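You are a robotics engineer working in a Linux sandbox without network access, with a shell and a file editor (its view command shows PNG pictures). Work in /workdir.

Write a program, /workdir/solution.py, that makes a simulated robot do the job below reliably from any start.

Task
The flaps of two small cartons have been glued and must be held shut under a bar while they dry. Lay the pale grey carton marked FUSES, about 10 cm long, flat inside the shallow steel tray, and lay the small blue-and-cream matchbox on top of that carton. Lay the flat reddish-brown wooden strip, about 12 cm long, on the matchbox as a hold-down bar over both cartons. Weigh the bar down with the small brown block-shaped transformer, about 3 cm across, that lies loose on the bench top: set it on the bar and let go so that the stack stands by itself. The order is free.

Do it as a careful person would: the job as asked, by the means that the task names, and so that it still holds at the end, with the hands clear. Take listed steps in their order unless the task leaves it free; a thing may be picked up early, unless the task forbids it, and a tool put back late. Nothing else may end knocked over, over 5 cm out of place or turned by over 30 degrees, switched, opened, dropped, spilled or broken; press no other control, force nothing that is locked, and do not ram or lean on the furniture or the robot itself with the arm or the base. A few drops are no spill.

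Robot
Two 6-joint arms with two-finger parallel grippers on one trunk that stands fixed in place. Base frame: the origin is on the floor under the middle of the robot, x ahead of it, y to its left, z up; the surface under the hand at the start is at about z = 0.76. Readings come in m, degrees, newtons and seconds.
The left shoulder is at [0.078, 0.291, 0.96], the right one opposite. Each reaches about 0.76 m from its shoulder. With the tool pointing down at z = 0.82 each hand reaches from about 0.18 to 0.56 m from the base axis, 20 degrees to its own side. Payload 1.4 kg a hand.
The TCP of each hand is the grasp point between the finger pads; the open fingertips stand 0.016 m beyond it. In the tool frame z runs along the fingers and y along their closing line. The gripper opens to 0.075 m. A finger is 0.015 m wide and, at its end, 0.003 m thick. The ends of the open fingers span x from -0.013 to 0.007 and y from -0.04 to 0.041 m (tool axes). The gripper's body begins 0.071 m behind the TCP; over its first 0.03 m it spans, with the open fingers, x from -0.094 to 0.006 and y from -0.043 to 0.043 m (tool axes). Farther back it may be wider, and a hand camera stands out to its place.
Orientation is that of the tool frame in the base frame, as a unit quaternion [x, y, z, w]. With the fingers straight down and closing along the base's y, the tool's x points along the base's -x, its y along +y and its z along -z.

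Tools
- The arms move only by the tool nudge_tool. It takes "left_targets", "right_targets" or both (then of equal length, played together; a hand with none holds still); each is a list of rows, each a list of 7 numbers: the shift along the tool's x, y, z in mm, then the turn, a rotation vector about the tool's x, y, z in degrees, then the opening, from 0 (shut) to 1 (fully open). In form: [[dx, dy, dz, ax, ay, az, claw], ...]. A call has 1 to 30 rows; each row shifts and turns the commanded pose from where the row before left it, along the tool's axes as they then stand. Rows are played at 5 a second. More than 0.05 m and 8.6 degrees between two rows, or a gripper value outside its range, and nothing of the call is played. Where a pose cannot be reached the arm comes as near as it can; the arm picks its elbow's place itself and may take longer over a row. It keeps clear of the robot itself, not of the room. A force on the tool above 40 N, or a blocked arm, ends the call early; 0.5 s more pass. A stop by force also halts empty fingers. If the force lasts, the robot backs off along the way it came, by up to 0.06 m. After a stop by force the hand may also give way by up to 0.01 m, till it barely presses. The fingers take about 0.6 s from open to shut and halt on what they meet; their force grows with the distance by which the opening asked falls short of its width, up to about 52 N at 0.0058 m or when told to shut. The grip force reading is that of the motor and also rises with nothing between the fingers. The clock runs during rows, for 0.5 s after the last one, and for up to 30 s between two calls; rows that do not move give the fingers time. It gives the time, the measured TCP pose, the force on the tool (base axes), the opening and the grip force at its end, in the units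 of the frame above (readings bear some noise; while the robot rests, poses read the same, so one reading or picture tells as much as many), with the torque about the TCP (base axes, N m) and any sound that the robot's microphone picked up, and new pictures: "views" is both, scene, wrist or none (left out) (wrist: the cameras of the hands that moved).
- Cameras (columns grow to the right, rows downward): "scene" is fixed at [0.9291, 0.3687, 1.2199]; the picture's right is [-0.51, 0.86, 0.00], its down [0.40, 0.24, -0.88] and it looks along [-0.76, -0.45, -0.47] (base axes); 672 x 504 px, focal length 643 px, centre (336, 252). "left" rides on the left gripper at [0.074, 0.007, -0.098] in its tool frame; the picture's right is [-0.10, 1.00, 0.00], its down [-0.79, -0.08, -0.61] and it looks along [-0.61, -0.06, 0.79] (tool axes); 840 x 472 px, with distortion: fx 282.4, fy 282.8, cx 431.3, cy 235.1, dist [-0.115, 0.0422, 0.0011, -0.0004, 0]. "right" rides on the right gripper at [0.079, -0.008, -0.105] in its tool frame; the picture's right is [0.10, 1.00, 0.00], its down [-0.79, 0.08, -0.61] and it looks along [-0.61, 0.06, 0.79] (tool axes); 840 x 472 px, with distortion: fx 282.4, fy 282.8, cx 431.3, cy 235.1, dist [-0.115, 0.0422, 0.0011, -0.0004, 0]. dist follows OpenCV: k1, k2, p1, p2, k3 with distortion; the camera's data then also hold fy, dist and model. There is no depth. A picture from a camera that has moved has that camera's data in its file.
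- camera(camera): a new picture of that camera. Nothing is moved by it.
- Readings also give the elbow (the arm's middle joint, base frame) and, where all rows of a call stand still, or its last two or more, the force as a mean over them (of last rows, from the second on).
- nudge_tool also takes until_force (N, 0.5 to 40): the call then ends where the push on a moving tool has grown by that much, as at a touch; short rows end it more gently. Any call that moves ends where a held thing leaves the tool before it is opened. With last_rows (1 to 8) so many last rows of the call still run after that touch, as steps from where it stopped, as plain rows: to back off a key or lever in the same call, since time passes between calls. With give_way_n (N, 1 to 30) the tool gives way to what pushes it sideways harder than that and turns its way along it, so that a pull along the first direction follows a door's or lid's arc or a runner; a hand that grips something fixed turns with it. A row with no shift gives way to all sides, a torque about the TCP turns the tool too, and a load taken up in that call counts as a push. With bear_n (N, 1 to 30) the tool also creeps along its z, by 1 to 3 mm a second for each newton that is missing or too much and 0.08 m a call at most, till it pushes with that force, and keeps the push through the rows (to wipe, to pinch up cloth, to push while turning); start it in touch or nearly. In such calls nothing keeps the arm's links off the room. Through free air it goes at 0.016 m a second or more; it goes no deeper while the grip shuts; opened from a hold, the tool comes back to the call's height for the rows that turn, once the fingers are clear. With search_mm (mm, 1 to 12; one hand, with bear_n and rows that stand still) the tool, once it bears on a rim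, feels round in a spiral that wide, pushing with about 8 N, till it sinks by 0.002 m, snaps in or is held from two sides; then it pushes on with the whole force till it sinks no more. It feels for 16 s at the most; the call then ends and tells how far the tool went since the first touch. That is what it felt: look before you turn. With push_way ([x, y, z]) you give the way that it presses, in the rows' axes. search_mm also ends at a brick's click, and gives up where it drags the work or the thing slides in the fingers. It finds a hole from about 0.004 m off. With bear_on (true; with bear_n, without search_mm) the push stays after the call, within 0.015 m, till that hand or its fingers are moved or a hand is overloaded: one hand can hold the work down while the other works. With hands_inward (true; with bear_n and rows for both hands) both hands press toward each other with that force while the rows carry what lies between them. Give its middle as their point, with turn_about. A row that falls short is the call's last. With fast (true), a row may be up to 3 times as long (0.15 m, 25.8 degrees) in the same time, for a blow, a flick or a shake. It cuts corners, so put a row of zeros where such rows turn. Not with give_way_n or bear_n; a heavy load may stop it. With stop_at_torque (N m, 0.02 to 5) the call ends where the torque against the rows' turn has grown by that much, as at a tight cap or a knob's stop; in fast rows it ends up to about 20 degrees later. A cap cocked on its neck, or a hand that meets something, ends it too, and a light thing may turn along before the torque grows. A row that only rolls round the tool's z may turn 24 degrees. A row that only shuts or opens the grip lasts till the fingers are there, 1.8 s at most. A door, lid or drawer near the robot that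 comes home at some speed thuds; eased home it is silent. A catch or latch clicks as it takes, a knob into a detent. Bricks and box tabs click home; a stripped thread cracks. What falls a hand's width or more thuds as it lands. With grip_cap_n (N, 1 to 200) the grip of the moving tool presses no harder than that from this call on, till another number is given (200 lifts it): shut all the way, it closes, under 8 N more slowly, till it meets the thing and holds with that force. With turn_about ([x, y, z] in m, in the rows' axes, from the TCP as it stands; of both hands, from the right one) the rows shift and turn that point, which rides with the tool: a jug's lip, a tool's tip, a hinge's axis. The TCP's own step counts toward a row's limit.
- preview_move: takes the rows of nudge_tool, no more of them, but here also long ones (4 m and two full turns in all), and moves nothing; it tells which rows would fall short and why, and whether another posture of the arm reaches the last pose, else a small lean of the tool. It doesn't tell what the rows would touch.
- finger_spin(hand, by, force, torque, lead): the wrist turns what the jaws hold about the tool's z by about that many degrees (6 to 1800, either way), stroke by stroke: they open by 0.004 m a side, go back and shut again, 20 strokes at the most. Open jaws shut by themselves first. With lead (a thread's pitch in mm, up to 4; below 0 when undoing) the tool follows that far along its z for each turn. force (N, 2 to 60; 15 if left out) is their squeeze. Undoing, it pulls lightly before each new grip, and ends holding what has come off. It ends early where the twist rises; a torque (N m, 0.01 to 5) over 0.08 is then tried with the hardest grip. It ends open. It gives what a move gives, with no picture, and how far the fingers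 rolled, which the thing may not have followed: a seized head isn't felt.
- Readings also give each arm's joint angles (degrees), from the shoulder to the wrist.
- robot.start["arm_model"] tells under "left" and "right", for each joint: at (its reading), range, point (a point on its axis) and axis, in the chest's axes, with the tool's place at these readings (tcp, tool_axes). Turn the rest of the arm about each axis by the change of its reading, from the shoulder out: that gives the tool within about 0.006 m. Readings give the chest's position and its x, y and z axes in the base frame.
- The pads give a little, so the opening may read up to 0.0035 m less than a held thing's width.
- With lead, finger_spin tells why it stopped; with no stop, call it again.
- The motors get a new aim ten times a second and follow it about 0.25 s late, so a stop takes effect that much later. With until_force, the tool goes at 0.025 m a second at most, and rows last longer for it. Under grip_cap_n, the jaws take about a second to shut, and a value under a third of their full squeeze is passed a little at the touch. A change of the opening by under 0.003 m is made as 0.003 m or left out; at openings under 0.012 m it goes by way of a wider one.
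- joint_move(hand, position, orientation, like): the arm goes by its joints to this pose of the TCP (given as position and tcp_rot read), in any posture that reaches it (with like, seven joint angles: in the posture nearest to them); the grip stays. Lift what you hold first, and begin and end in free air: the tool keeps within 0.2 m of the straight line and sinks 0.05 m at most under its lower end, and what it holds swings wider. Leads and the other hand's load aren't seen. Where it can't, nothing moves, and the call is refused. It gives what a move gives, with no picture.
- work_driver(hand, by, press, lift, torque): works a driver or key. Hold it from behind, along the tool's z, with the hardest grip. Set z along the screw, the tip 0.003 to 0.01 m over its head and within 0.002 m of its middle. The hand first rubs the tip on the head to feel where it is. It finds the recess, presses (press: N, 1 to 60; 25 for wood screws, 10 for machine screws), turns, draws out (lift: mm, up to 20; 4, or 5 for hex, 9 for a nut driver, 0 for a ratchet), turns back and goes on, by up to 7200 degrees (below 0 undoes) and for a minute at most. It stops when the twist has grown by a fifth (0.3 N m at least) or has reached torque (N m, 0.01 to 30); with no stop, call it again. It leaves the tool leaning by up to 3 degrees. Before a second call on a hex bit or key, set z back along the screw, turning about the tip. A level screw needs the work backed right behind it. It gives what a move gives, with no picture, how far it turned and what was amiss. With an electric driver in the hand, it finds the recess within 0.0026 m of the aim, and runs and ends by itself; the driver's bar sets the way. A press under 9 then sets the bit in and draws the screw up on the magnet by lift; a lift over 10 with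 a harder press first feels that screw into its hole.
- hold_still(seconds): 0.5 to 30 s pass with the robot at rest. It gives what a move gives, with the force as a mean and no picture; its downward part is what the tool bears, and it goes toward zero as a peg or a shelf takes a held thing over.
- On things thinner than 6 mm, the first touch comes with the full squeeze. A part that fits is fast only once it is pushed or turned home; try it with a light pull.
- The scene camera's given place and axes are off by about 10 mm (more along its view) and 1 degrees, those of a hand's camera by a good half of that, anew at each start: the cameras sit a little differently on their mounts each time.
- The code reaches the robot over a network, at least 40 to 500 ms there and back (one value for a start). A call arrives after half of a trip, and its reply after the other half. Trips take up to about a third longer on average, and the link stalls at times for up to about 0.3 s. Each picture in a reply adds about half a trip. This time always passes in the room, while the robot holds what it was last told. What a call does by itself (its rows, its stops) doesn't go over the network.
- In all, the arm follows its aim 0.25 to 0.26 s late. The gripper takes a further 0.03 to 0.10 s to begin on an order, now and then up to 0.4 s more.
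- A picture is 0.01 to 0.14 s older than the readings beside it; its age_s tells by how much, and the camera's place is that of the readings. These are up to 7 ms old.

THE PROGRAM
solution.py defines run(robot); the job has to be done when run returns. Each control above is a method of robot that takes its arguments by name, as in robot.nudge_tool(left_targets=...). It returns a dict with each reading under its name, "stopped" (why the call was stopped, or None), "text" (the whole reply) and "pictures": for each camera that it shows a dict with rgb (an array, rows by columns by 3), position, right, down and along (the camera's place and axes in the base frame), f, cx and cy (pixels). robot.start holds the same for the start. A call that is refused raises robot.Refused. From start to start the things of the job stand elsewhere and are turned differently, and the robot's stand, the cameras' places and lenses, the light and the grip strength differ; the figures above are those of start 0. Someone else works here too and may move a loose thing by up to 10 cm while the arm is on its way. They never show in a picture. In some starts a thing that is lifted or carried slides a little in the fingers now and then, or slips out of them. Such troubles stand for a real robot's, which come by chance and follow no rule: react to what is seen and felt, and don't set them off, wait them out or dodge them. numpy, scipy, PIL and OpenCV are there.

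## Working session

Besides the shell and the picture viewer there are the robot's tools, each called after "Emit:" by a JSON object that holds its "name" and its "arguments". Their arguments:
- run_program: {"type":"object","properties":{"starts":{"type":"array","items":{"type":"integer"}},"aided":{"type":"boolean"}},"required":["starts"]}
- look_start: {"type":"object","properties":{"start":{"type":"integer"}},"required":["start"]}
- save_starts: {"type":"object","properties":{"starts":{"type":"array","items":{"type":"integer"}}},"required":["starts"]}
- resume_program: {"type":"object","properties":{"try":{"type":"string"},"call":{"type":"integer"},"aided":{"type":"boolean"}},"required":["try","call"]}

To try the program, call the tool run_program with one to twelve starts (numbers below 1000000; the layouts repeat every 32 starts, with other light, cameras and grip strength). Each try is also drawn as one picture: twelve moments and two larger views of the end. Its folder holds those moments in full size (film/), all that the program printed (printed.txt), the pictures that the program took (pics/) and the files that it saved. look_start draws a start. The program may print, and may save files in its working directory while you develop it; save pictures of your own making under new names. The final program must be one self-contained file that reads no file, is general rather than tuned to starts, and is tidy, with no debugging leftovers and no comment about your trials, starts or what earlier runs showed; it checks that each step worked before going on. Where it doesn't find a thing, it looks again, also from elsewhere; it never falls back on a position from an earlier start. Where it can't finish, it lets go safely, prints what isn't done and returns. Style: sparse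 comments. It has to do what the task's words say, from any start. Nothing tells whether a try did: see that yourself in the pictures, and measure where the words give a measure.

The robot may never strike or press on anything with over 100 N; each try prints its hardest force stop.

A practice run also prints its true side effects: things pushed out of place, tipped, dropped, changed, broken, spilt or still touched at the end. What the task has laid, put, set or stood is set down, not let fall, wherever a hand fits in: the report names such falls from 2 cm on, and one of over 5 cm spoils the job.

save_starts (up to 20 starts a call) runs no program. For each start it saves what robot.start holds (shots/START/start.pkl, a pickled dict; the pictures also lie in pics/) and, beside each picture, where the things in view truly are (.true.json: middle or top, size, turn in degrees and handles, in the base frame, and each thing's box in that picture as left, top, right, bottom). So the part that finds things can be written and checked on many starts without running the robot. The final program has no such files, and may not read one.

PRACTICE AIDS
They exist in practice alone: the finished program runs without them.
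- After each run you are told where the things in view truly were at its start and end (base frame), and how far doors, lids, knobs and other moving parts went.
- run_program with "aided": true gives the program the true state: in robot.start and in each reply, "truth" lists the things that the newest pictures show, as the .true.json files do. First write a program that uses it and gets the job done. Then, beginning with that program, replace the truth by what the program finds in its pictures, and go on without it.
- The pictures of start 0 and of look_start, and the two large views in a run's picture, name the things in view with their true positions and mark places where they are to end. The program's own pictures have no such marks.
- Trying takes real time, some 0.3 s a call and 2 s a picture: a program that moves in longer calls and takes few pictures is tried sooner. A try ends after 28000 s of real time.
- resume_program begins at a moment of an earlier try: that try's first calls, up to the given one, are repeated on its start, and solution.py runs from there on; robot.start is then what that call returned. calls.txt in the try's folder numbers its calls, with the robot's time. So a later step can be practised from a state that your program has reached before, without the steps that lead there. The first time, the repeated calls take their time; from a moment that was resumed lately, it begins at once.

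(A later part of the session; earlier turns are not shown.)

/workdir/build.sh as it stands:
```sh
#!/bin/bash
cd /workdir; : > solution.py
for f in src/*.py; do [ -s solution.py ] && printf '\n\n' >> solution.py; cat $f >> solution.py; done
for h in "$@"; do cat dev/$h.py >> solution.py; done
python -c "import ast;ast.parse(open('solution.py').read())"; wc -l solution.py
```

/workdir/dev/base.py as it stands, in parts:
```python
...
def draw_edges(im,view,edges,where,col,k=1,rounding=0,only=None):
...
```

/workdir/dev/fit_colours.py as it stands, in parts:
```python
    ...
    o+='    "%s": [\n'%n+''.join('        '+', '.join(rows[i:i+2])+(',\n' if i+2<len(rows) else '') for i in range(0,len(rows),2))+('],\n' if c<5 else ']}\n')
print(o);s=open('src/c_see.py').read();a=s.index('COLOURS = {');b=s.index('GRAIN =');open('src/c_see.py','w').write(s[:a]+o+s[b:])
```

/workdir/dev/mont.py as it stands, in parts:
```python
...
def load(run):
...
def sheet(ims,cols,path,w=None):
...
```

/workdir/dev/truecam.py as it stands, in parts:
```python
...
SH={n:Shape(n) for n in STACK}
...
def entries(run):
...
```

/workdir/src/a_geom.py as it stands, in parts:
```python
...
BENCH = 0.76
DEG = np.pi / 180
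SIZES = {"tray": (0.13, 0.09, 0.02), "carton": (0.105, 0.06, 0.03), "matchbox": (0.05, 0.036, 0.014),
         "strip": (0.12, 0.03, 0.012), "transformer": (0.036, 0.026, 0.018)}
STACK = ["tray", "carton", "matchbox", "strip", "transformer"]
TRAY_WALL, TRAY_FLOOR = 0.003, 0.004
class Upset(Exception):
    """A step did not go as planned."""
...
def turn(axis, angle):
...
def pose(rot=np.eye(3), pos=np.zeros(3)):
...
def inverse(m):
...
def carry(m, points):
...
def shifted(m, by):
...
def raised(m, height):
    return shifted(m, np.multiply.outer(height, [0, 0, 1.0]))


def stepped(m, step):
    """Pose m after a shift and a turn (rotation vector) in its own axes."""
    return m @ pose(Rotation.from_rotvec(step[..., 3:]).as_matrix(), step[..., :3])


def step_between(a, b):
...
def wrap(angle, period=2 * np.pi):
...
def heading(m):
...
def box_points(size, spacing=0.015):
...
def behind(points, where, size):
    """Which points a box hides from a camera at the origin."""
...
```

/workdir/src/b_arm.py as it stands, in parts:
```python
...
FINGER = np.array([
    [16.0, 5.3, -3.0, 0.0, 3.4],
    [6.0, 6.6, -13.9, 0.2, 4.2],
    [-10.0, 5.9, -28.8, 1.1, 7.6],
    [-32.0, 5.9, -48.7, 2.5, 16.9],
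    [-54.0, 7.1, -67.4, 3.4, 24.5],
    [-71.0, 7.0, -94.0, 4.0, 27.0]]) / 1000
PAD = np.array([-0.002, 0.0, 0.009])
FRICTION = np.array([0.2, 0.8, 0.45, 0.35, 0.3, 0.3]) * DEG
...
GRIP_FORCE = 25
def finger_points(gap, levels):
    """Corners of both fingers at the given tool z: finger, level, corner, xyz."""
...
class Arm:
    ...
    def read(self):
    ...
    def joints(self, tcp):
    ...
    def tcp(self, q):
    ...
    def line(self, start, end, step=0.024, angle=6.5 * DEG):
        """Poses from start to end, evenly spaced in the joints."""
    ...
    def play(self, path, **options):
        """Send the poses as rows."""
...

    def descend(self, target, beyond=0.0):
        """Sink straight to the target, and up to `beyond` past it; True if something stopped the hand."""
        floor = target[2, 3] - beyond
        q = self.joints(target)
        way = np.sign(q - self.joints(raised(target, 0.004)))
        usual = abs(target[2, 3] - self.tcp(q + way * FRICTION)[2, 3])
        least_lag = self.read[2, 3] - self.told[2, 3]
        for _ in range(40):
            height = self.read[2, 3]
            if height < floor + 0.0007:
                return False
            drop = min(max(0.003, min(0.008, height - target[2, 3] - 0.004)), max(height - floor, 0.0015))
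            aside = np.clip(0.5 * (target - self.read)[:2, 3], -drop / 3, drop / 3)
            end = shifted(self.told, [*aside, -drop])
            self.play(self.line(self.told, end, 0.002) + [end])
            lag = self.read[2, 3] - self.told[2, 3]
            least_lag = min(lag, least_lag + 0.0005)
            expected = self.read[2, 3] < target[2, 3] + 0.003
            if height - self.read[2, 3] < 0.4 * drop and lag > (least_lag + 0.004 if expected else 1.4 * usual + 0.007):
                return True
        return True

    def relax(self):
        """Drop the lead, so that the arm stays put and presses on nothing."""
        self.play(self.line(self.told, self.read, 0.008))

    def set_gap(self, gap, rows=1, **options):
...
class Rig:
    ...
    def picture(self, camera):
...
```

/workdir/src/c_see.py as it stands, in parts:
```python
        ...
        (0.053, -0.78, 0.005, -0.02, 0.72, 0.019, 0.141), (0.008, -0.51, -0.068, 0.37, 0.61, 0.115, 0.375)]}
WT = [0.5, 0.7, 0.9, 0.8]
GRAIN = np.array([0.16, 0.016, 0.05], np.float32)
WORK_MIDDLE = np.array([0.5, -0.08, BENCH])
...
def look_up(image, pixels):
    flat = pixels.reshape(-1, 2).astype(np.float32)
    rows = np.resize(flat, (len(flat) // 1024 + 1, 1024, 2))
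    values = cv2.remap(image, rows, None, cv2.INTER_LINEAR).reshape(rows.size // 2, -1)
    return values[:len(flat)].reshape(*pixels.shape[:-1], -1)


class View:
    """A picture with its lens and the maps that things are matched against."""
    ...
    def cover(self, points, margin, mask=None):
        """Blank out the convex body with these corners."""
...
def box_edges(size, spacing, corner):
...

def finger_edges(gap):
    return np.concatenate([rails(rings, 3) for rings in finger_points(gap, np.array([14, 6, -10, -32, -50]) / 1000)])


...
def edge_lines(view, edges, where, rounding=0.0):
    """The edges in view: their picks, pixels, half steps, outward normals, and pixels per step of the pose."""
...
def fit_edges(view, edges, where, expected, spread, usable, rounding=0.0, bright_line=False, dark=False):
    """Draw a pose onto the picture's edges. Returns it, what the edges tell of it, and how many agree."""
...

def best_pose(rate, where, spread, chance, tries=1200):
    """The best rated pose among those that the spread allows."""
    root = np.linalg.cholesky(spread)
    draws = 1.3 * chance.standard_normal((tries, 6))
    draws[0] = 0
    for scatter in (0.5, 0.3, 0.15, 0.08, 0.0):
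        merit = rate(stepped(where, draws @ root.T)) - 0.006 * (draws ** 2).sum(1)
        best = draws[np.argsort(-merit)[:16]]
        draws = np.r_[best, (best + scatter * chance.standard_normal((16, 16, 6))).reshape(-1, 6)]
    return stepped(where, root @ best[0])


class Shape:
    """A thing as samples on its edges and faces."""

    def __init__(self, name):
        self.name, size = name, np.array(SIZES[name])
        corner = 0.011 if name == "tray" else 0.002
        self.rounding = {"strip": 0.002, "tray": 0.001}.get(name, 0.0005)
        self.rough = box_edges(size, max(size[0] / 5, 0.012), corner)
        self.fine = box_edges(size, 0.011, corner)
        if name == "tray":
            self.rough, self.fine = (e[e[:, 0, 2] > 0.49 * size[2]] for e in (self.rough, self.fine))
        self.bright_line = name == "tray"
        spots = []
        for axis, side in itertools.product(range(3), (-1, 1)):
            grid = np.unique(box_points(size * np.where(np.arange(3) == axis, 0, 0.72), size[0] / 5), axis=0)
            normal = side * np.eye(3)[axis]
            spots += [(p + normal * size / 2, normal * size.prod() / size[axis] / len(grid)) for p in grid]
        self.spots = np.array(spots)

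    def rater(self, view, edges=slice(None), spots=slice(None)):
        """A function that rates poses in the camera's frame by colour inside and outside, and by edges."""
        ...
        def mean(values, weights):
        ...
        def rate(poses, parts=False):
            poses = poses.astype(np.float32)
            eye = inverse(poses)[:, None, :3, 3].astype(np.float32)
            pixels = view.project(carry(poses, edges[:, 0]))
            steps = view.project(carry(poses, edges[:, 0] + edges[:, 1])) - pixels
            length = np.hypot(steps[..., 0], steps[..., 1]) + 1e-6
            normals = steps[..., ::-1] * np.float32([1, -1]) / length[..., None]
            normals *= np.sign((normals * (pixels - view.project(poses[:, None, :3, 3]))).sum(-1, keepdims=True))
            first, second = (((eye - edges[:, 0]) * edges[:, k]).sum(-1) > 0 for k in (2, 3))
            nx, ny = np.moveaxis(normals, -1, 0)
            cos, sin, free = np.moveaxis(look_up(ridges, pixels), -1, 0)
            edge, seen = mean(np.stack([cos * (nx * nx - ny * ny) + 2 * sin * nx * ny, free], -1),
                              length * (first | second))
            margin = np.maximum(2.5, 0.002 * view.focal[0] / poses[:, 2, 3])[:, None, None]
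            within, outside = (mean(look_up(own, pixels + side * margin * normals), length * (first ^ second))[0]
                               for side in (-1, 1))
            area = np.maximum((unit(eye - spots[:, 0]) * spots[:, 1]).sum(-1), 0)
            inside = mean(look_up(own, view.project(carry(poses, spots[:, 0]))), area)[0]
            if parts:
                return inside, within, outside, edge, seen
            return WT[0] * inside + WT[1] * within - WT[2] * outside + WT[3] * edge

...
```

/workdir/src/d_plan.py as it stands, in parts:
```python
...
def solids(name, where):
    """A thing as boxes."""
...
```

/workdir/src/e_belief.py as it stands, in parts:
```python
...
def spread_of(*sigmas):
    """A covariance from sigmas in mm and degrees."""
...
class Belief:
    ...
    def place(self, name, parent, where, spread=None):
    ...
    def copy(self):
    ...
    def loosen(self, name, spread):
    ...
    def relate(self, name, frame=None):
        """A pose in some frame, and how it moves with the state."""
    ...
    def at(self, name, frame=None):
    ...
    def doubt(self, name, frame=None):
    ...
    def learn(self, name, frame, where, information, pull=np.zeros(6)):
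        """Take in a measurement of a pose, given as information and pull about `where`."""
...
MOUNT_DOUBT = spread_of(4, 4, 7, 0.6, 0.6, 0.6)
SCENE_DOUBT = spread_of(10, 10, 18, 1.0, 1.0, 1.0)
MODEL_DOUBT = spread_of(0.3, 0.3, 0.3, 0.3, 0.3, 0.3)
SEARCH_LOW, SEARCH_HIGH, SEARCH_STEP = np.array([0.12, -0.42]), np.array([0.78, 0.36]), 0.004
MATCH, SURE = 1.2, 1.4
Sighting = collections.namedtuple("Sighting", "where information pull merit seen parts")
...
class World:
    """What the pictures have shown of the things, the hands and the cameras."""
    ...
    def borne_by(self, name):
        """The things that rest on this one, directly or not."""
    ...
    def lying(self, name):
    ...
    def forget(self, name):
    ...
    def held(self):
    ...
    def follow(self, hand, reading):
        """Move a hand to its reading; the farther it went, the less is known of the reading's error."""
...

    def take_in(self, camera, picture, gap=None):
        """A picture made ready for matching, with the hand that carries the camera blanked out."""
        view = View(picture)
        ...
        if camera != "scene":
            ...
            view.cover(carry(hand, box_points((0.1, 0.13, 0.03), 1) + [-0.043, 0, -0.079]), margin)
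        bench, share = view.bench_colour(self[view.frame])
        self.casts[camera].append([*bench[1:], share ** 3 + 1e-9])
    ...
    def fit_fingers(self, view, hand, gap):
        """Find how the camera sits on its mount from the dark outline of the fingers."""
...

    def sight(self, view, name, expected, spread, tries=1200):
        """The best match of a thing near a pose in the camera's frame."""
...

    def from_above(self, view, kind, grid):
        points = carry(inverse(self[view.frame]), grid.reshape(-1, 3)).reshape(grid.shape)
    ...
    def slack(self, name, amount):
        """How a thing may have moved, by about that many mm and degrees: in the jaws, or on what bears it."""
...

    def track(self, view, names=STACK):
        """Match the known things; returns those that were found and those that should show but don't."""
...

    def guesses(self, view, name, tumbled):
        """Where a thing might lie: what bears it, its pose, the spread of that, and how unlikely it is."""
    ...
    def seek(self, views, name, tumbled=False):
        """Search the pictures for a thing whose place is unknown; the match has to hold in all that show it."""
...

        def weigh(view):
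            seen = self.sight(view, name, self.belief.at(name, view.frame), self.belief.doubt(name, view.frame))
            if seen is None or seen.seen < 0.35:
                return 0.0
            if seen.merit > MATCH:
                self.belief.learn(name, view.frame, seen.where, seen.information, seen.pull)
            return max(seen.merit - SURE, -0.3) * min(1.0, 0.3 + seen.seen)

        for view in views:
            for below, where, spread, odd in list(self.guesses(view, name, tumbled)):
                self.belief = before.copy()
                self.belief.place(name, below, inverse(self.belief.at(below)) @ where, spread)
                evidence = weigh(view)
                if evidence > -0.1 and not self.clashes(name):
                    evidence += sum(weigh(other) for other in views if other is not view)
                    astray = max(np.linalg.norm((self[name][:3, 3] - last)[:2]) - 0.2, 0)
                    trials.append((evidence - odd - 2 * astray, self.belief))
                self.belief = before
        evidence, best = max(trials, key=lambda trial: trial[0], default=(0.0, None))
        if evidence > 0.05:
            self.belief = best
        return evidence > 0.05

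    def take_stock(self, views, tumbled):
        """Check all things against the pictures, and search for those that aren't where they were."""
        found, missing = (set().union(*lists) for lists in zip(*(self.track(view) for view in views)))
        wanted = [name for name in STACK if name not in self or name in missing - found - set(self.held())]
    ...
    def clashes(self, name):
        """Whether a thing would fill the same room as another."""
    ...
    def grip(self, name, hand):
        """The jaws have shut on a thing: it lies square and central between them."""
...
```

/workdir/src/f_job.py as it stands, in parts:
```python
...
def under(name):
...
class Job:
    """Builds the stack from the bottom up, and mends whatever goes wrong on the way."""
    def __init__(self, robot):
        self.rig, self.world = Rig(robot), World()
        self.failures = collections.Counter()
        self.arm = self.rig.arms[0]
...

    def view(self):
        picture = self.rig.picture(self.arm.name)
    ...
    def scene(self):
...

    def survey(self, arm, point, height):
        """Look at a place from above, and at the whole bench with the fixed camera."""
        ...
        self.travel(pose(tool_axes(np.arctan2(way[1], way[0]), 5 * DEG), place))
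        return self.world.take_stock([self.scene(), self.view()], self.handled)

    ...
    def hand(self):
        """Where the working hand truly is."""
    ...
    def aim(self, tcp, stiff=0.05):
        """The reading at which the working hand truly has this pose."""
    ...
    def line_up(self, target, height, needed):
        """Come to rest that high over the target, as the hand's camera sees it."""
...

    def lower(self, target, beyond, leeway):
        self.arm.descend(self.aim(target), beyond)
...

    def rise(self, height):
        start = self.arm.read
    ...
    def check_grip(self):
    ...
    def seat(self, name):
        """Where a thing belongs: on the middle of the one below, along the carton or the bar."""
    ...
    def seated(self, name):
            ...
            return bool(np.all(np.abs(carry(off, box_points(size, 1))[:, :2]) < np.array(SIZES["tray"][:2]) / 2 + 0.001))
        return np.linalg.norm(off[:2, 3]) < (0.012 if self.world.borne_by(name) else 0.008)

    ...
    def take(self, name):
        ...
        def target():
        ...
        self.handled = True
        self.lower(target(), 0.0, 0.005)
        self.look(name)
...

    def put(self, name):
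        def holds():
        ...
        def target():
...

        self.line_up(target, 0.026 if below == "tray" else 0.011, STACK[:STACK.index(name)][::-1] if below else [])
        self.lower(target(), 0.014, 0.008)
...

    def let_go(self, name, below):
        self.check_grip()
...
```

```bash
cd /workdir; python - <<'E'
def sub(path, old, new):
    s=open(path).read(); assert s.count(old)==1,(path,old,s.count(old)); open(path,'w').write(s.replace(old,new))
def between(path, a, b, new):
    s=open(path).read(); i=s.index(a); j=s.index(b,i); open(path,'w').write(s[:i]+new+s[j:])
open('dev/ed.py','w').write('''def sub(path, old, new):
    path='/workdir/'+path;s=open(path).read(); assert s.count(old)==1,(path,old,s.count(old)); open(path,'w').write(s.replace(old,new))
def between(path, a, b, new):
    path='/workdir/'+path;s=open(path).read(); assert s.count(a)==1,(a,s.count(a)); i=s.index(a); j=s.index(b,i) if b else len(s); open(path,'w').write(s[:i]+new+s[j:])
''')
A,B,C,E,F='src/a_geom.py','src/b_arm.py','src/c_see.py','src/e_belief.py','src/f_job.py'
sub(A,"    return m @ pose(Rotation.from_rotvec(step[..., 3:]).as_matrix(), step[..., :3])",
"    rot = Rotation.from_rotvec(step[..., 3:].reshape(-1, 3)).as_matrix()\n    return m @ pose(rot.reshape(*step.shape[:-1], 3, 3), step[..., :3])")
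sub(A,"DEG = np.pi / 180\n","DEG = np.pi / 180\nUP = np.array([0.0, 0.0, 1.0])\n")
sub(A,"np.multiply.outer(height, [0, 0, 1.0])","np.multiply.outer(height, UP)")
sub(C,"WT = [0.5, 0.7, 0.9, 0.8]\n","")
sub(C,"WT[0] * inside + WT[1] * within - WT[2] * outside + WT[3] * edge","0.5 * inside + 0.7 * within - 0.9 * outside + 0.8 * edge")
sub(C,"def finger_edges(gap):",'''def rim_edges(spacing):
    """The tray's rim, as a blade along the top of each wall."""
    size = np.array(SIZES["tray"]) - TRAY_WALL
    edges = box_edges(size, spacing, 0.011)
    edges = edges[edges[:, 0, 2] > 0.49 * size[2]]
    side = edges[:, 2] + edges[:, 3] - UP
    edges[:, 2], edges[:, 3] = 0.02 * UP + side, 0.02 * UP - side
    return edges


def finger_edges(gap):''')
between(C,"def best_pose(","class Shape",'''def best_pose(rate, where, spread, chance, tries=1200):
    """The best rated pose, or set of poses, among those that the spread allows."""
    lever = np.resize(np.repeat([1, 0.05], 3), len(spread))
    sizes, ways = np.linalg.eigh(spread * np.outer(lever, lever))
    root = (ways * np.sqrt(np.abs(sizes)))[:, -9:].T / lever
    draws = 1.3 * chance.standard_normal((tries, len(root)))
    draws[0] = 0
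    for scatter in (0.5, 0.3, 0.15, 0.08, 0.0):
        poses = stepped(where, (draws @ root).reshape(-1, *where.shape[:-2], 6))
        order = np.argsort(0.006 * (draws ** 2).sum(1) - rate(poses))[:16]
        draws = np.r_[draws[order], np.repeat(draws[order], 16, 0) + chance.normal(0, scatter, (256, len(root)))]
    return poses[order[0]]


''')
between(C,'        corner = 0.011 if name == "tray"','        spots = []','''        self.rounding = {"strip": 0.002, "tray": 0.001}.get(name, 0.0005)
        self.rough = box_edges(size, max(size[0] / 5, 0.012), 0.011 if name == "tray" else 0.002)
        self.fine = box_edges(size, 0.011, 0.002)
        self.bright_line = name == "tray"
        if name == "tray":
            self.rough, self.fine = self.rough[self.rough[:, 0, 2] > 0.49 * size[2]], rim_edges(0.011)
''')
sub(E,"MATCH, SURE = 1.2, 1.4","ABSENT, MATCH, SURE = 0.9, 1.25, 1.45")
between(E,"    def take_in(","        bench, share =",'''    def take_in(self, camera, picture, hand, gap):
        """A picture made ready for matching, with the working hand blanked out."""
        view = View(picture)
        view.frame = camera + " camera"
        if camera == "scene" and view.frame not in self:
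            self.belief.place(view.frame, None, view.stated, SCENE_DOUBT)
        elif view.frame not in self:
            self.belief.place(view.frame, hand, inverse(self[hand + " reading"]) @ view.stated, MOUNT_DOUBT)
        if camera == hand and not self.held() and self.finger_fits[hand] < 4:
            self.finger_fits[hand] += self.fit_fingers(view, hand, gap)
        parts = [rings[level:level + 2] for rings in finger_points(gap, FINGER[:, 0]) for level in range(len(rings) - 1)]
        parts += [box_points(size, 1) + middle for size, middle in HAND_BODY[:1 if camera == hand else None]]
        for part in parts:
            view.cover(carry(self.belief.at(hand, view.frame), part.reshape(-1, 3)), 2.5 if self.finger_fits[hand] else 12)
''')
sub(B,"PAD = np",'''HAND_BODY = [((0.1, 0.13, 0.03), (-0.043, 0, -0.079)), ((0.09, 0.08, 0.16), (-0.044, 0, -0.17)),
             ((0.11, 0.045, 0.045), (0.052, 0, -0.113))]
PAD = np''')
between(E,"    def sight(","    def from_above(",'''    def matcher(self, view, name, expected):
        """A function that rates a thing's poses near the expected one, and one that tells which points show."""
        shape = self.shapes[name]
        boxes = [(box, np.array(size) + (0.005 if other in self.held() else 0.001))
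                 for other in STACK if other != name and other in self
                 for box, size in solids(other, self.belief.at(other, view.frame))]

        def unhidden(points):
            return ~np.any([points[:, 2] < 0.03] + [behind(points, *box) for box in boxes], 0)

        edges, spots = (unhidden(carry(expected, samples[:, 0])) for samples in (shape.rough, shape.spots))
        return shape.rater(view, edges, spots), unhidden

    def share_in_view(self, view, name, where, unhidden):
        shown, _, points, pixels, steps = edge_lines(view, self.shapes[name].fine, where)[:5]
        length = np.linalg.norm(steps, axis=1) * shown
        return length @ (unhidden(points) * look_up(view.free, pixels)[:, 0]) / (length.sum() + 1e-9)

    def sight(self, view, name, expected, spread, tries=1200):
        """The best match of a thing near a pose in the camera's frame."""
        shape = self.shapes[name]
        rate, unhidden = self.matcher(view, name, expected)
        where = best_pose(rate, expected, spread, self.chance, tries)
        where, information, pull, agree = fit_edges(view, shape.fine, where, expected, spread, unhidden,
                                                    shape.rounding, shape.bright_line)
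        soften = np.linalg.inv(np.eye(6) + information @ MODEL_DOUBT * (6 if name == "tray" else 1))
        return Sighting(where, soften @ information, soften @ pull, float(rate(where[None])[0] + agree),
                        self.share_in_view(view, name, where, unhidden),
                        (*(float(part[0]) for part in rate(where[None], True)), agree))

''')
between(E,"    def track(","    def guesses(",'''    def in_view(self, view):
        """The things that should show large enough to be matched: a held one first, then by size."""
        sizes = {}
        for name in STACK:
            if name in self:
                where = self.belief.at(name, view.frame)
                size = view.focal[0] * np.sqrt(SIZES[name][0] * SIZES[name][1]) / np.linalg.norm(where[:3, 3])
                if size > 18 and self.share_in_view(view, name, where, self.matcher(view, name, where)[1]) > 0.2:
                    sizes[name] = size
        return sorted(sizes, key=lambda name: (name not in self.held(), -sizes[name]))

    def rough_fit(self, view, names):
        """A copy of the belief that is drawn to where these things, taken together, match best."""
        guide = self.belief.copy()
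        if len(names) > 1:
            expected, slopes = map(np.array, zip(*(guide.relate(name, view.frame) for name in names)))
            rates = [self.matcher(view, name, where)[0] for name, where in zip(names, expected)]
            slope = np.concatenate(slopes)
            best = best_pose(lambda poses: sum(rate(poses[:, i]) for i, rate in enumerate(rates)) / len(rates) ** 0.5,
                             expected, slope @ guide.spread @ slope.T, self.chance, 800)
            for name, where in zip(names, best):
                guide.learn(name, view.frame, where, np.linalg.inv(ROUGH_DOUBT))
        return guide

    def track(self, view):
        """Match the known things; returns those that were found and those that should show but don't."""
        found, missing = set(), set()
        names = self.in_view(view)
        for name in names:
            self.belief.loosen(name, self.slack(name, 1.0 if name in self.held() else 0.3))
        guide = self.rough_fit(view, [name for name in names if name not in self.held()])
        for name in names:
            expected, spread = guide.at(name, view.frame), guide.doubt(name, view.frame)
            best, moved = self.sight(view, name, expected, spread, 400), 0
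            if best.seen < 0.25:
                continue
            for amount in (8, 18):
                wider = self.sight(view, name, expected, spread + self.slack(name, amount))
                if wider.merit > max(best.merit + 0.15, SURE) and wider.seen > 0.4:
                    best, moved = wider, amount
                if best.merit > SURE:
                    break
            if best.merit > MATCH:
                for belief in (guide, self.belief):
                    belief.loosen(name, self.slack(name, moved))
                    belief.learn(name, view.frame, best.where, best.information, best.pull)
                found.add(name)
            elif best.merit < ABSENT and best.seen > 0.5:
                missing.add(name)
        return found, missing

    def check(self, views):
        """Track in several pictures; a thing is missing only if none shows it or what it bears."""
        found, missing = (set().union(*sets) for sets in zip(*(self.track(view) for view in views)))
        return found, {name for name in missing if not found & {name, *self.borne_by(name)}}

''')
sub(E,"MODEL_DOUBT = ","ROUGH_DOUBT = spread_of(2.5, 2.5, 2.5, 3, 3, 3)\nMODEL_DOUBT = ")
sub(E,"            if seen is None or seen.seen < 0.35:","            if seen.seen < 0.35:")
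between(E,"        found, missing = (set().union(*lists)","        for view in views:\n            self.bare",'''        found, missing = self.check(views)
        wanted = [name for name in STACK if name not in self or name in missing - set(self.held())]
        for name in 2 * wanted:
            if name not in found and self.seek(views, name, tumbled):
                found.add(name)
        for name in wanted:
            if not found & {name, *self.borne_by(name)}:
                self.forget(name)
''')
between(F,"    def view(self):","    def survey(",'''    def views(self):
        """New pictures from the working hand and from the fixed camera."""
        pictures = {camera: self.rig.picture(camera) for camera in (self.arm.name, "scene")}
        self.world.follow(self.arm.name, self.arm.read)
        return [self.world.take_in(*item, self.arm.name, self.arm.gap) for item in pictures.items()]

    def look(self, *needed):
        """Update from new pictures; one of the needed things has to show where it should."""
        self.check_grip()
        found, missing = self.world.check(self.views())
        if missing & set(needed) and not found & set(needed):
            raise Upset(f"the {needed[0]} is not where it was")
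        return bool(found & set(needed))

''')
s=open(F).read().replace("[self.scene(), self.view()]","self.views()");open(F,'w').write(s)
sub(F,"        return np.linalg.norm(off[:2, 3]) < (0.012 if self.world.borne_by(name) else 0.008)",
"        leeway = 0.016 if self.world.borne_by(name) else min(0.007 + 0.002 * self.settings[name], 0.012)\n        return np.linalg.norm(off[:2, 3]) < leeway")
sub(F,"self.failures = collections.Counter()","self.failures, self.settings = collections.Counter(), collections.Counter()")
between(F,"    def lower(","    def rise(",'''    def lower(self, target, needed, past=0.0):
        """Sink to the target, and see that the hand got there."""
        for _ in range(2):
            arrived = self.arm.descend(self.aim(raised(target(), -past)))
            self.look(*needed)
            off = (self.hand() - target())[:3, 3]
            if off[2] < 0.0025 or not arrived:
                break
        if off[2] > 0.006 or np.linalg.norm(off[:2]) > 0.007:
            raise Upset("the hand did not come down where it should")

''')
between(F,"        self.lower(target(), 0.0, 0.005)","    def put(",'''        self.lower(target, [name])
        self.arm.set_gap(0, grip_cap_n=GRIP_FORCE)
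        if abs(self.arm.gap - self.width) > 0.004:
            raise Upset(f"the fingers did not shut on the {name}")
        self.hand()
        self.world.grip(name, self.arm.name)
        self.rise(0.03)
        self.look()

''')
between(F,'        self.line_up(target, 0.026 if below',"    def let_go(",'''        needed = STACK[:STACK.index(name)][::-1] if below else []
        self.line_up(target, 0.026 if below == "tray" else 0.011, needed)
        self.lower(target, needed, 0.0015)
        self.let_go(name, below)
        self.settings[name] += 1
        self.survey(self.arm, self.world[name][:3, 3], 0.18)

''')
between(B,"    def descend(","    def relax(",'''    def descend(self, target):
        """Sink straight to the target; False if something stopped the hand first."""
        q = self.joints(target)
        way = np.sign(q - self.joints(raised(target, 0.004)))
        usual = abs(target[2, 3] - self.tcp(q + way * FRICTION)[2, 3])
        least_lag = (self.read - self.told)[2, 3]
        for _ in range(40):
            height = (self.read - target)[2, 3]
            if height < 0.0007:
                return True
            drop = min(np.clip(height - 0.004, 0.003, 0.008), max(height, 0.0015))
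            aside = np.clip(0.5 * (target - self.read)[:2, 3], -drop / 3, drop / 3)
            end = shifted(self.told, [*aside, -drop])
            self.play(self.line(self.told, end, 0.002) + [end])
            left, lag = (self.read - target)[2, 3], (self.read - self.told)[2, 3]
            least_lag = min(lag, least_lag + 0.0005)
            if height - left < 0.4 * drop and lag > (least_lag + 0.003 if left < 0.005 else 1.4 * usual + 0.007):
                break
        return False

''')
E
cat > dev/hook.py <<'E'


# ==== development hooks
import pickle,functools,time,traceback
np.set_printoptions(precision=1,suppress=True,linewidth=200)
_plain_run=run
def run(robot):
    out=open('o.txt','w',buffering=1);LOG=[];MOV=[];P=functools.partial(print,file=out);J=[];TR={}
    TN={'fuse box':'carton','parts tray':'tray','matchbox':'matchbox','wooden offcut':'strip','small transformer':'transformer'}
    def hook(cls,fn,after=None,before=None):
        old=getattr(cls,fn)
        def new(self,*a,**k):
            if before: before(self,*a,**k)
            r=old(self,*a,**k)
            if after: after(self,r,*a,**k)
            return r
        setattr(cls,fn,new)
    hook(Job,'__init__',lambda s,r,*a:J.append(s))
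    T=lambda:'%.0fs #%d'%(J[0].rig.state['time_s'],N[0]);N=[0];TAG=['start'];S={};PT={}
    mm=lambda v:'['+' '.join('%.0f'%x for x in np.asarray(v)*1e3).replace('-0','0')+']'
    def called(s,r,c,**k):
        N[0]+=1
        if r.get('stopped') or 'out of reach' in r['text'] or 'sound' in r['text']: P('   !!',T(),r.get('stopped'),[l for l in r['text'].split('\n') if 'out of reach' in l or 'sound' in l])
        for t in r.get('truth',[]):
            if t['name'] in TN: n=TN[t['name']];TR[n]=(pose(turn(2,(t['yaw']+(0 if n in('tray','strip') else 90))*DEG),t['centre']),t.get('tilt',0))
    hook(Rig,'call',called)
    hook(Arm,'play',lambda s,r,*a,**k:MOV.append(dict(n=N[0],arm=s.name,told=s.told,read=s.read,force=s.rig.state[s.name+'_wrist_force'],tag=TAG[0],gap=s.gap)))
    def taken(s,v,cam,pic,hand,gap):
        LOG.append(dict(cam=cam,hand=hand,pic=dict(pic,rgb=cv2.imencode('.png',pic['rgb'])[1]),gap=gap,read=J[0].arm.read,tag=T()+' '+TAG[0],T=dict(TR),belief=s.belief.copy(),casts=[*s.casts[cam]],fits=dict(s.finger_fits)));v.log=LOG[-1];v.i=len(LOG)-1
    hook(World,'take_in',taken)
    hook(World,'sight',lambda s,r,v,n,*a:S.setdefault(n,[]).append(r))
    def tracked(s,r,v,*a):
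        o=''
        for n,l in S.items():
            if len(l)>1 or n in s.held(): o+=' %s%s %s v%.1f'%(n[:5],'+' if n in r[0] else '-' if n in r[1] else '?','/'.join('%.2f'%x.merit for x in l),l[0].seen)
        P('   .',v.i,v.frame[0],o);v.log['after']=s.belief.copy();v.log['found']=r
    hook(World,'track',tracked,lambda *a:S.clear())
    def sought(s,r,vs,n,*a):
        P('   seek' if J[0].handled or J[0].failures or not r else '   .seek',n,r,*([mm(s[n][:3,3]),'up',s[n][2,:3],'on',s.belief.parent[n]] if r else []),'best',*sorted(['%.2f'%x.merit for x in S.get(n,[]) if x.seen>.35])[::-1][:4],'true',*((mm(TR[n][0][:3,3]),TR[n][1]) if n in TR else ''))
        for v in vs: v.log['after']=s.belief.copy()
    hook(World,'seek',sought,lambda *a:S.clear())
    def stage(fn):
        def b(s,*a):
            TAG[0]=fn+' '+(a[0] if a and isinstance(a[0],str) else '');P('   .'*(fn=='survey')+T(),TAG[0],'@%d'%len(LOG))
        hook(Job,fn,None,b)
    for fn in('take','put','recover','search','survey','give_up'): stage(fn)
    def planned(s,g,n):
        t=s.world.lying(n)[0]@inverse(g['holds']);P('   plan',g['arm'].name,'lean %.0f'%(np.arcsin(t[2,0])/DEG),'w',g['width'],'gap %.3f cost %.1f'%(g['gap'],g['cost']))
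    hook(Job,'plan',planned)
    def rel(s,n):
        u=under(n)
        return ['rel',mm((s.world[n]-s.world[u])[:3,3])]+(['true',mm((TR[n][0]-TR[u][0])[:3,3])] if n in TR and u in TR else []) if n in s.world and u in s.world else []
    hook(Job,'line_up',lambda s,r,t,h,n:P('   .lined',mm((s.hand()-raised(t(),h))[:3,3]),step_between(t(),s.hand())[3:]/DEG,'E',step_between(np.eye(4),s.world.belief.mean[s.arm.name])*np.repeat([1e3,1/DEG],3),*(rel(s,s.world.held()[0]) if s.world.held() else [])))
    hook(Arm,'descend',lambda s,r,t:P('   .down',T(),r,mm((s.read-t)[:3,3])))
    hook(Job,'lower',lambda s,r,t,*a:P('   low',mm((s.hand()-t())[:3,3]),*(rel(s,s.world.held()[0]) if s.world.held() else [])))
    def looked(s,r,*a):
        for n in s.world.held(): P('   .  holds',mm(s.world.belief.mean[n][:3,3]),'lean %.1f'%(np.arcsin((inverse(s.world[s.arm.name])@s.world.lying(n)[0])[0,2])/DEG),'gap',s.arm.gap)
    hook(Job,'look',looked)
    def placed(s,r,n):
        if under(n) in s.world and n in s.world: P('   placed',s.seated(n),*rel(s,n),'twist %.0f'%(wrap(heading(s.world.lying(n)[0])-heading(s.seat(n)),np.pi)/DEG))
    hook(Job,'put',placed)
    hook(Upset,'__init__',None,lambda s,m:P('   UPSET',T(),m))
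    try: _plain_run(robot)
    except Exception: P(traceback.format_exc());raise
    finally: P(T(),'end');pickle.dump([{k:(vars(v) if isinstance(v,Belief) else v) for k,v in e.items()} for e in LOG],open('log.pkl','wb'));pickle.dump(MOV,open('mov.pkl','wb'))
E
cat > dev/t_job0.py <<'E'
from truecam import *
class Fake:
    Refused=type('Refused',(Exception,),{})
    def __init__(s,k): s.start=pickle.load(open(f'/workdir/shots/{k}/start.pkl','rb'))
def one(k):
    f=Fake(k);j=Job(f);W=j.world;t=time.time();T=entries(f'shot{k}')[0]['T']
    W.follow('left',j.arm.read)
    vs=[W.take_in(c,f.start['pictures'][c],'left',j.arm.gap) for c in('left','scene')]
    W.take_stock(vs,False);t1=time.time();W.take_stock(vs,False);t2=time.time()
    P=np.array([W[n][:2,3]-T[n][0][:2,3] for n in STACK if n in W]);m=np.median(P,0)
    return (k,[(n[:3],int(np.linalg.norm(W[n][:2,3]-T[n][0][:2,3]-m)*1e3),int(abs(wrap(heading(W[n])-heading(T[n][0]),np.pi))/DEG)) if n in W else None for n in STACK],'%.1f %.1f'%(t1-t,t2-t1))
with mp.Pool(2) as P:
    for r in P.map(one,range(20)): print(*r)
E
cd dev; export OMP_NUM_THREADS=1 OPENBLAS_NUM_THREADS=1; python t_job0.py
```

```text
multiprocessing.pool.RemoteTraceback: 
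"""
Traceback (most recent call last):
  File "/workdir/dev/t_job0.py", line 9, in one
    W.take_stock(vs,False);t1=time.time();W.take_stock(vs,False);t2=time.time()
    ~~~~~~~~~~~~^^^^^^^^^^
  File "/workdir/src/e_belief.py", line 360, in take_stock
    if name not in found and self.seek(views, name, tumbled):
                             ~~~~~~~~~^^^^^^^^^^^^^^^^^^^^^^
  File "/workdir/src/e_belief.py", line 344, in seek
    evidence = weigh(view)
  File "/workdir/src/e_belief.py", line 333, in weigh
    seen = self.sight(view, name, self.belief.at(name, view.frame), self.belief.doubt(name, view.frame))
  File "/workdir/src/e_belief.py", line 217, in sight
    where = best_pose(rate, expected, spread, self.chance, tries)
  File "/workdir/src/c_see.py", line 217, in best_pose
    order = np.argsort(0.006 * (draws ** 2).sum(1) - rate(poses))[:16]
                                                     ~~~~^^^^^^^
  File "/workdir/src/c_see.py", line 260, in rate
    cos, sin, free = np.moveaxis(look_up(ridges, pixels), -1, 0)
                                 ~~~~~~~^^^^^^^^^^^^^^^^
  File "/workdir/src/c_see.py", line 34, in look_up
    return values[:len(flat)].reshape(*pixels.shape[:-1], -1)
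           ~~~~~~~~~~~~~~~~~~~~~~~~~~^^^^^^^^^^^^^^^^^^^^^^^^
ValueError: cannot reshape array of size 0 into shape (1200,0,newaxis)
"""

The above exception was the direct cause of the following exception:

Traceback (most recent call last):
  File "/workdir/dev/t_job0.py", line 13, in <module>
    for r in P.map(one,range(20)): print(*r)
             ~~~~~^^^^^^^^^^^^^^^
ValueError: cannot reshape array of size 0 into shape (1200,0,newaxis)
```

```bash
cd /workdir/dev; python - <<'E'
from ed import *
sub('src/c_see.py','''    values = cv2.remap(image, rows, None, cv2.INTER_LINEAR).reshape(rows.size // 2, -1)
    return values[:len(flat)].reshape(*pixels.shape[:-1], -1)''','''    values = cv2.remap(image, rows, None, cv2.INTER_LINEAR).reshape(rows.size // 2, -1)
    return values[:len(flat)].reshape(*pixels.shape[:-1], values.shape[1])''')
E
export OMP_NUM_THREADS=1 OPENBLAS_NUM_THREADS=1; python t_job0.py 2>&1 | tail -22
```

```text
0 [('tra', 0, 2), ('car', 5, 1), ('mat', 5, 2), ('str', 5, 1), ('tra', 4, 1)] 4.1 1.6
1 [('tra', 0, 0), ('car', 1, 0), ('mat', 0, 1), ('str', 0, 0), ('tra', 1, 2)] 3.4 1.0
2 [('tra', 0, 1), ('car', 2, 1), ('mat', 1, 1), ('str', 4, 1), ('tra', 6, 3)] 2.8 1.1
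3 [('tra', 0, 0), ('car', 4, 0), ('mat', 0, 0), ('str', 2, 0), None] 3.5 2.1
4 [('tra', 1, 0), ('car', 3, 0), ('mat', 0, 0), ('str', 0, 0), ('tra', 3, 1)] 2.9 1.3
5 [('tra', 1, 0), ('car', 0, 0), ('mat', 0, 0), ('str', 0, 0), ('tra', 0, 0)] 3.0 1.2
6 [('tra', 1, 0), ('car', 0, 0), ('mat', 0, 0), ('str', 0, 0), ('tra', 2, 0)] 2.8 1.1
7 [('tra', 1, 0), ('car', 1, 0), ('mat', 0, 0), ('str', 0, 0), ('tra', 2, 3)] 4.3 1.8
8 [('tra', 1, 0), ('car', 2, 0), ('mat', 0, 0), ('str', 1, 0), ('tra', 6, 0)] 2.8 1.2
9 [('tra', 2, 0), ('car', 0, 0), ('mat', 1, 1), ('str', 2, 0), ('tra', 2, 2)] 2.6 1.3
10 [('tra', 1, 0), ('car', 1, 0), ('mat', 0, 0), ('str', 0, 0), ('tra', 0, 3)] 2.8 1.0
11 [('tra', 0, 1), ('car', 6, 0), ('mat', 2, 0), ('str', 4, 1), ('tra', 2, 1)] 2.7 1.1
12 [('tra', 2, 2), ('car', 5, 1), ('mat', 2, 1), ('str', 3, 1), ('tra', 8, 0)] 3.4 1.5
13 [('tra', 0, 0), ('car', 4, 0), ('mat', 3, 0), ('str', 0, 1), ('tra', 1, 2)] 3.7 1.1
14 [('tra', 0, 1), ('car', 1, 0), ('mat', 1, 0), ('str', 0, 0), ('tra', 1, 1)] 3.1 1.2
15 [('tra', 0, 1), ('car', 7, 1), ('mat', 5, 1), ('str', 2, 0), ('tra', 2, 3)] 2.7 1.1
16 [('tra', 12, 1), ('car', 20, 2), ('mat', 4, 2), ('str', 1, 3), ('tra', 5, 2)] 2.7 1.1
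17 [('tra', 0, 1), ('car', 4, 1), ('mat', 1, 0), ('str', 3, 0), ('tra', 6, 0)] 3.2 1.1
18 [('tra', 1, 0), ('car', 2, 0), ('mat', 2, 0), ('str', 0, 0), ('tra', 1, 0)] 2.6 1.1
19 [('tra', 4, 1), ('car', 5, 1), ('mat', 3, 1), ('str', 4, 1), ('tra', 4, 1)] 2.7 0.9
```

```bash
cd /workdir/dev; cat > t_job1.py <<'E'
from truecam import *
class Fake:
    Refused=type('Refused',(Exception,),{})
    def __init__(s,k): s.start=pickle.load(open(f'/workdir/shots/{k}/start.pkl','rb'))
ims=[]
old=World.sight
def sight(s,v,n,*a):
    r=old(s,v,n,*a)
    if r.merit>1.1 and r.seen>.35 and n in sys.argv[2]: print(v.frame[0],n,(s[v.frame]@r.where)[:3,3]*1e3,'%.2f'%r.merit,'%.1f'%r.seen,np.array(r.parts)*10)
    return r
World.sight=sight
for k in map(int,sys.argv[1].split(',')):
    f=Fake(k);j=Job(f);W=j.world;T=entries(f'shot{k}')[0]['T'];print(k,{n:T[n][0][:2,3]*1e3 for n in T})
    W.follow('left',j.arm.read)
    vs=[W.take_in(c,f.start['pictures'][c],'left',j.arm.gap) for c in('left','scene')]
    W.take_stock(vs,False)
    for v,c in zip(vs,('left','scene')):
        im=f.start['pictures'][c]['rgb'].copy();im[v.free==0]//=2
        for n in STACK:
            if n in W: draw_edges(im,v,SH[n].fine,W.belief.at(n,v.frame),(0,255,0))
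        ims.append(im)
sheet(ims,2,'../out/a.png')
E
python t_job1.py 3,16 transformer
```

```text
3 {'carton': array([ 275., -211.]), 'tray': array([444., -17.]), 'matchbox': array([317.,  31.]), 'strip': array([451., 164.]), 'transformer': array([559., 134.])}
l transformer [570.7 144.2 768.4] 1.58 0.9 [5.9 5.5 0.4 5.7 8.8 4.8]
s transformer [569.7 149.3 770.7] 1.38 1.0 [ 5.3  4.3  1.   4.1 10.   5.7]
l transformer [648.7 299.2 770.5] 1.35 0.6 [5.5 6.3 2.1 2.9 6.2 5.8]
l transformer [288.8 140.7 769.8] 1.17 0.6 [4.4 4.4 1.5 2.6 5.7 5.7]
s transformer [564.  153.6 768.5] 1.82 1.0 [ 6.4  5.5  0.6  6.2 10.   6.6]
s transformer [356.2 195.7 770.1] 1.23 1.0 [ 5.1  5.3  2.5  3.1 10.   5.8]
l transformer [570.7 144.1 768.4] 1.58 0.9 [5.8 5.5 0.4 5.7 8.8 4.9]
s transformer [569.7 149.2 770.7] 1.36 1.0 [ 5.3  4.3  1.1  4.1 10.   5.7]
l transformer [648.7 299.2 770.5] 1.35 0.6 [5.5 6.3 2.1 3.  6.2 5.8]
s transformer [564.  153.6 768.5] 1.82 1.0 [ 6.5  5.5  0.6  6.2 10.   6.7]
s transformer [356.1 195.7 770.1] 1.23 1.0 [ 5.1  5.3  2.5  3.1 10.   5.8]
16 {'carton': array([ 324., -208.]), 'tray': array([529., -88.]), 'matchbox': array([298.,  20.]), 'strip': array([397.,  68.]), 'transformer': array([559.,  64.])}
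l transformer [568.7  57.6 768.1] 1.63 1.0 [ 4.9  5.3  0.1  5.5 10.   5.8]
s transformer [569.1  58.4 767.4] 2.05 1.0 [ 6.   5.8  0.7  6.7 10.   8.6]
l transformer [410.5 289.3 769.5] 1.31 1.0 [ 5.2  5.3  2.   3.2 10.   6. ]
s transformer [569.8  59.6 768.6] 1.99 1.0 [ 6.   5.8  0.7  6.8 10.   8. ]
l transformer [565.7  61.1 766.9] 1.56 1.0 [ 4.6  4.9  0.2  5.4 10.   5.7]
s transformer [435.7 242.7 771.6] 1.19 0.5 [5.3 6.2 2.5 2.2 5.5 5.5]
```

View /workdir/out/a.png

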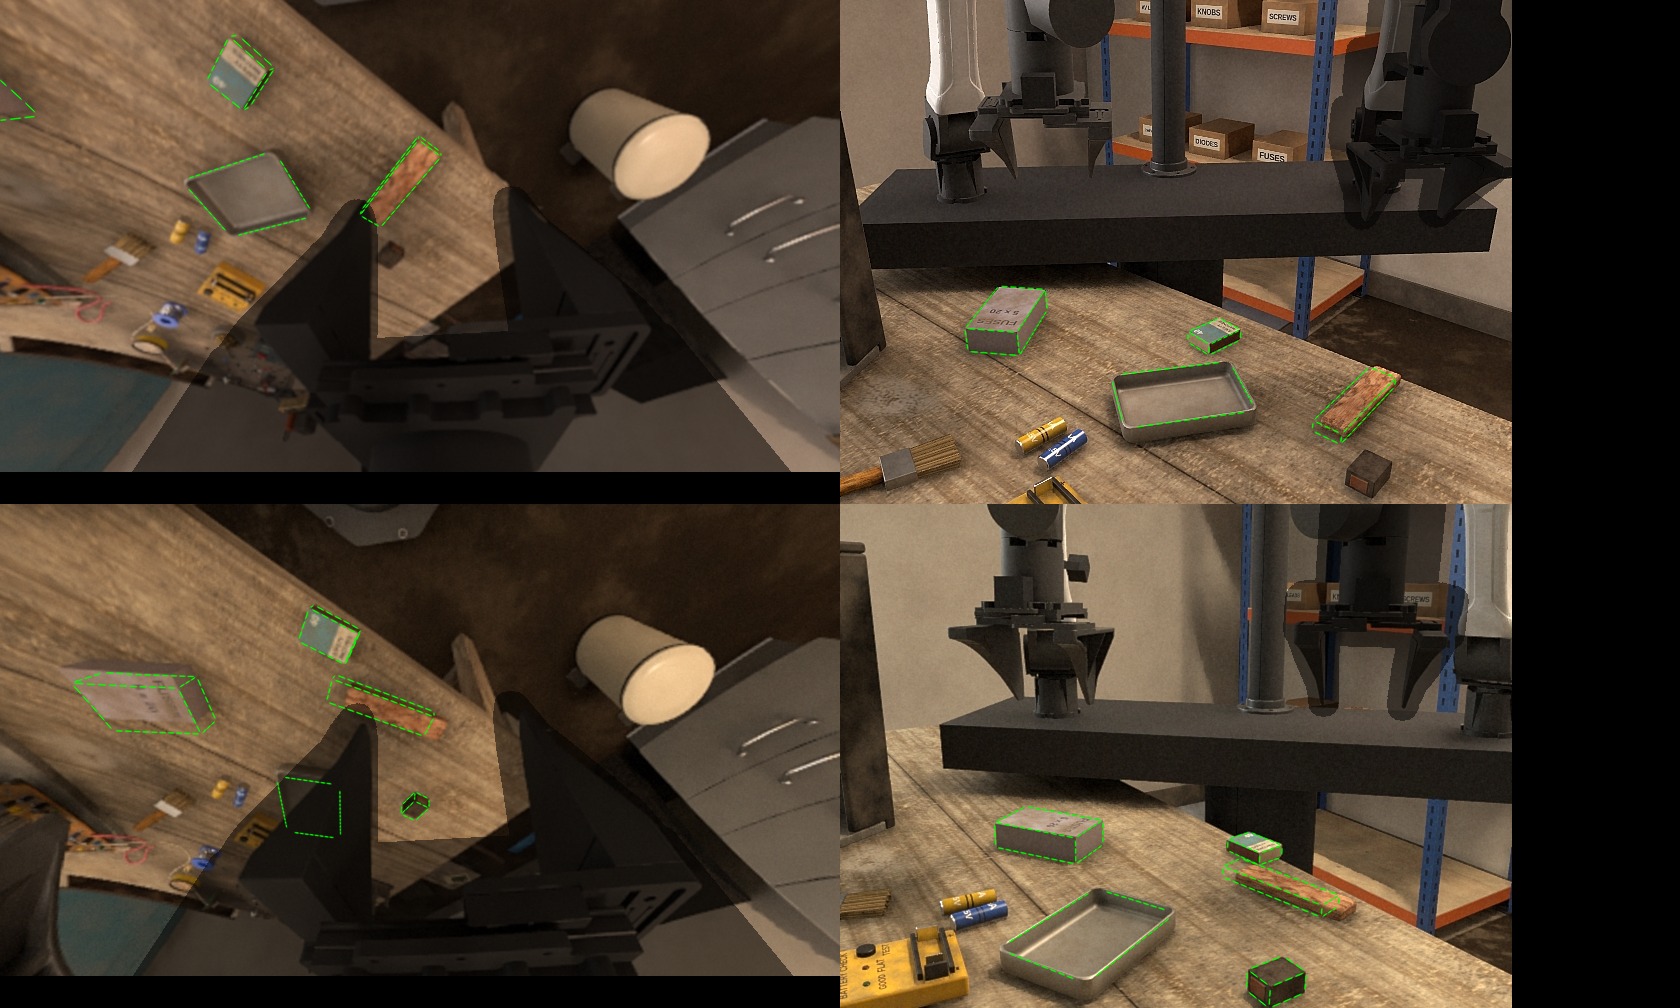

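```bash
cd /workdir/dev; python - <<'E'
from ed import *
E='src/e_belief.py'
between(E,"        def weigh(view):","        evidence, best = max(",'''        def weigh(view):
            expected, spread = self.belief.at(name, view.frame), self.belief.doubt(name, view.frame)
            seen = self.sight(view, name, expected, spread)
            if seen.merit > ABSENT:
                seen = max(seen, self.sight(view, name, seen.where, spread), key=lambda sighting: sighting.merit)
            if seen.seen < 0.35:
                return 0.0
            if seen.merit > MATCH:
                self.belief.learn(name, view.frame, seen.where, seen.information, seen.pull)
                self.belief.loosen(name, self.slack(name, 3))
            return max(seen.merit - SURE, -0.3) * min(1.0, 0.3 + seen.seen)

        for view in views:
            for below, where, spread, odd in list(self.guesses(view, name, tumbled)):
                self.belief = before.copy()
                self.belief.place(name, below, inverse(self.belief.at(below)) @ where, spread)
                evidence = weigh(view)
                if evidence > -0.1 and not self.clashes(name):
                    evidence += sum(weigh(other) for other in views if other is not view)
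                    astray = max(np.linalg.norm((self[name][:3, 3] - last)[:2]) - 0.2, 0)
                    trials.append((evidence - odd - 2 * astray, self.belief))
                self.belief = before
''')
sub(E,'''        if camera == "scene" and view.frame not in self:
            self.belief.place(view.frame, None, view.stated, SCENE_DOUBT)
        elif''','''        if camera == "scene" and view.frame in self:
            self.belief.loosen(view.frame, 0.003 * SCENE_DOUBT)
        elif camera == "scene":
            self.belief.place(view.frame, None, view.stated, SCENE_DOUBT)
        elif''')
E
export OMP_NUM_THREADS=1 OPENBLAS_NUM_THREADS=1; python t_job0.py 2>&1 | tail -22; cd ..; ./build.sh hook
```

```text
0 [('tra', 0, 1), ('car', 3, 1), ('mat', 3, 1), ('str', 1, 0), ('tra', 1, 1)] 3.5 0.9
1 [('tra', 1, 0), ('car', 0, 0), ('mat', 1, 0), ('str', 0, 0), ('tra', 2, 0)] 4.0 0.8
2 [('tra', 0, 1), ('car', 2, 1), ('mat', 1, 1), ('str', 5, 1), ('tra', 6, 2)] 4.0 0.9
3 [('tra', 0, 1), ('car', 4, 1), ('mat', 0, 0), ('str', 2, 0), ('tra', 2, 1)] 3.8 0.9
4 [('tra', 0, 0), ('car', 0, 0), ('mat', 0, 0), ('str', 1, 0), ('tra', 1, 1)] 3.9 1.1
5 [('tra', 0, 0), ('car', 0, 0), ('mat', 0, 0), ('str', 1, 0), ('tra', 1, 0)] 4.2 1.0
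6 [('tra', 1, 0), ('car', 0, 0), ('mat', 1, 0), ('str', 1, 1), ('tra', 1, 1)] 4.0 0.9
7 [('tra', 2, 0), ('car', 1, 0), ('mat', 0, 0), ('str', 0, 0), ('tra', 0, 2)] 4.1 1.1
8 [('tra', 0, 1), ('car', 0, 0), ('mat', 1, 0), ('str', 0, 1), ('tra', 2, 1)] 4.1 1.1
9 [('tra', 2, 0), ('car', 0, 0), ('mat', 0, 0), ('str', 0, 0), ('tra', 0, 1)] 3.6 1.1
10 [('tra', 1, 0), ('car', 2, 0), ('mat', 2, 0), ('str', 0, 0), ('tra', 1, 0)] 4.3 0.9
11 [('tra', 6, 3), ('car', 13, 1), ('mat', 7, 1), ('str', 14, 3), ('tra', 5, 0)] 3.9 0.9
12 [('tra', 2, 2), ('car', 6, 1), ('mat', 4, 1), ('str', 1, 1), ('tra', 5, 1)] 3.8 0.9
13 [('tra', 1, 1), ('car', 4, 0), ('mat', 2, 1), ('str', 0, 1), ('tra', 2, 1)] 4.4 1.0
14 [('tra', 1, 0), ('car', 0, 0), ('mat', 1, 0), ('str', 0, 0), ('tra', 1, 1)] 4.6 1.1
15 [('tra', 1, 0), ('car', 0, 0), ('mat', 0, 1), ('str', 0, 0), ('tra', 3, 1)] 3.8 1.0
16 [('tra', 0, 0), ('car', 0, 0), ('mat', 1, 0), ('str', 1, 0), ('tra', 0, 2)] 4.0 1.0
17 [('tra', 0, 0), ('car', 3, 0), ('mat', 0, 0), ('str', 2, 0), ('tra', 4, 1)] 4.6 1.0
18 [('tra', 1, 1), ('car', 2, 0), ('mat', 1, 1), ('str', 0, 0), ('tra', 2, 0)] 3.8 1.0
19 [('tra', 0, 1), ('car', 2, 0), ('mat', 1, 1), ('str', 3, 0), ('tra', 4, 0)] 4.1 0.9
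1535 solution.py
```

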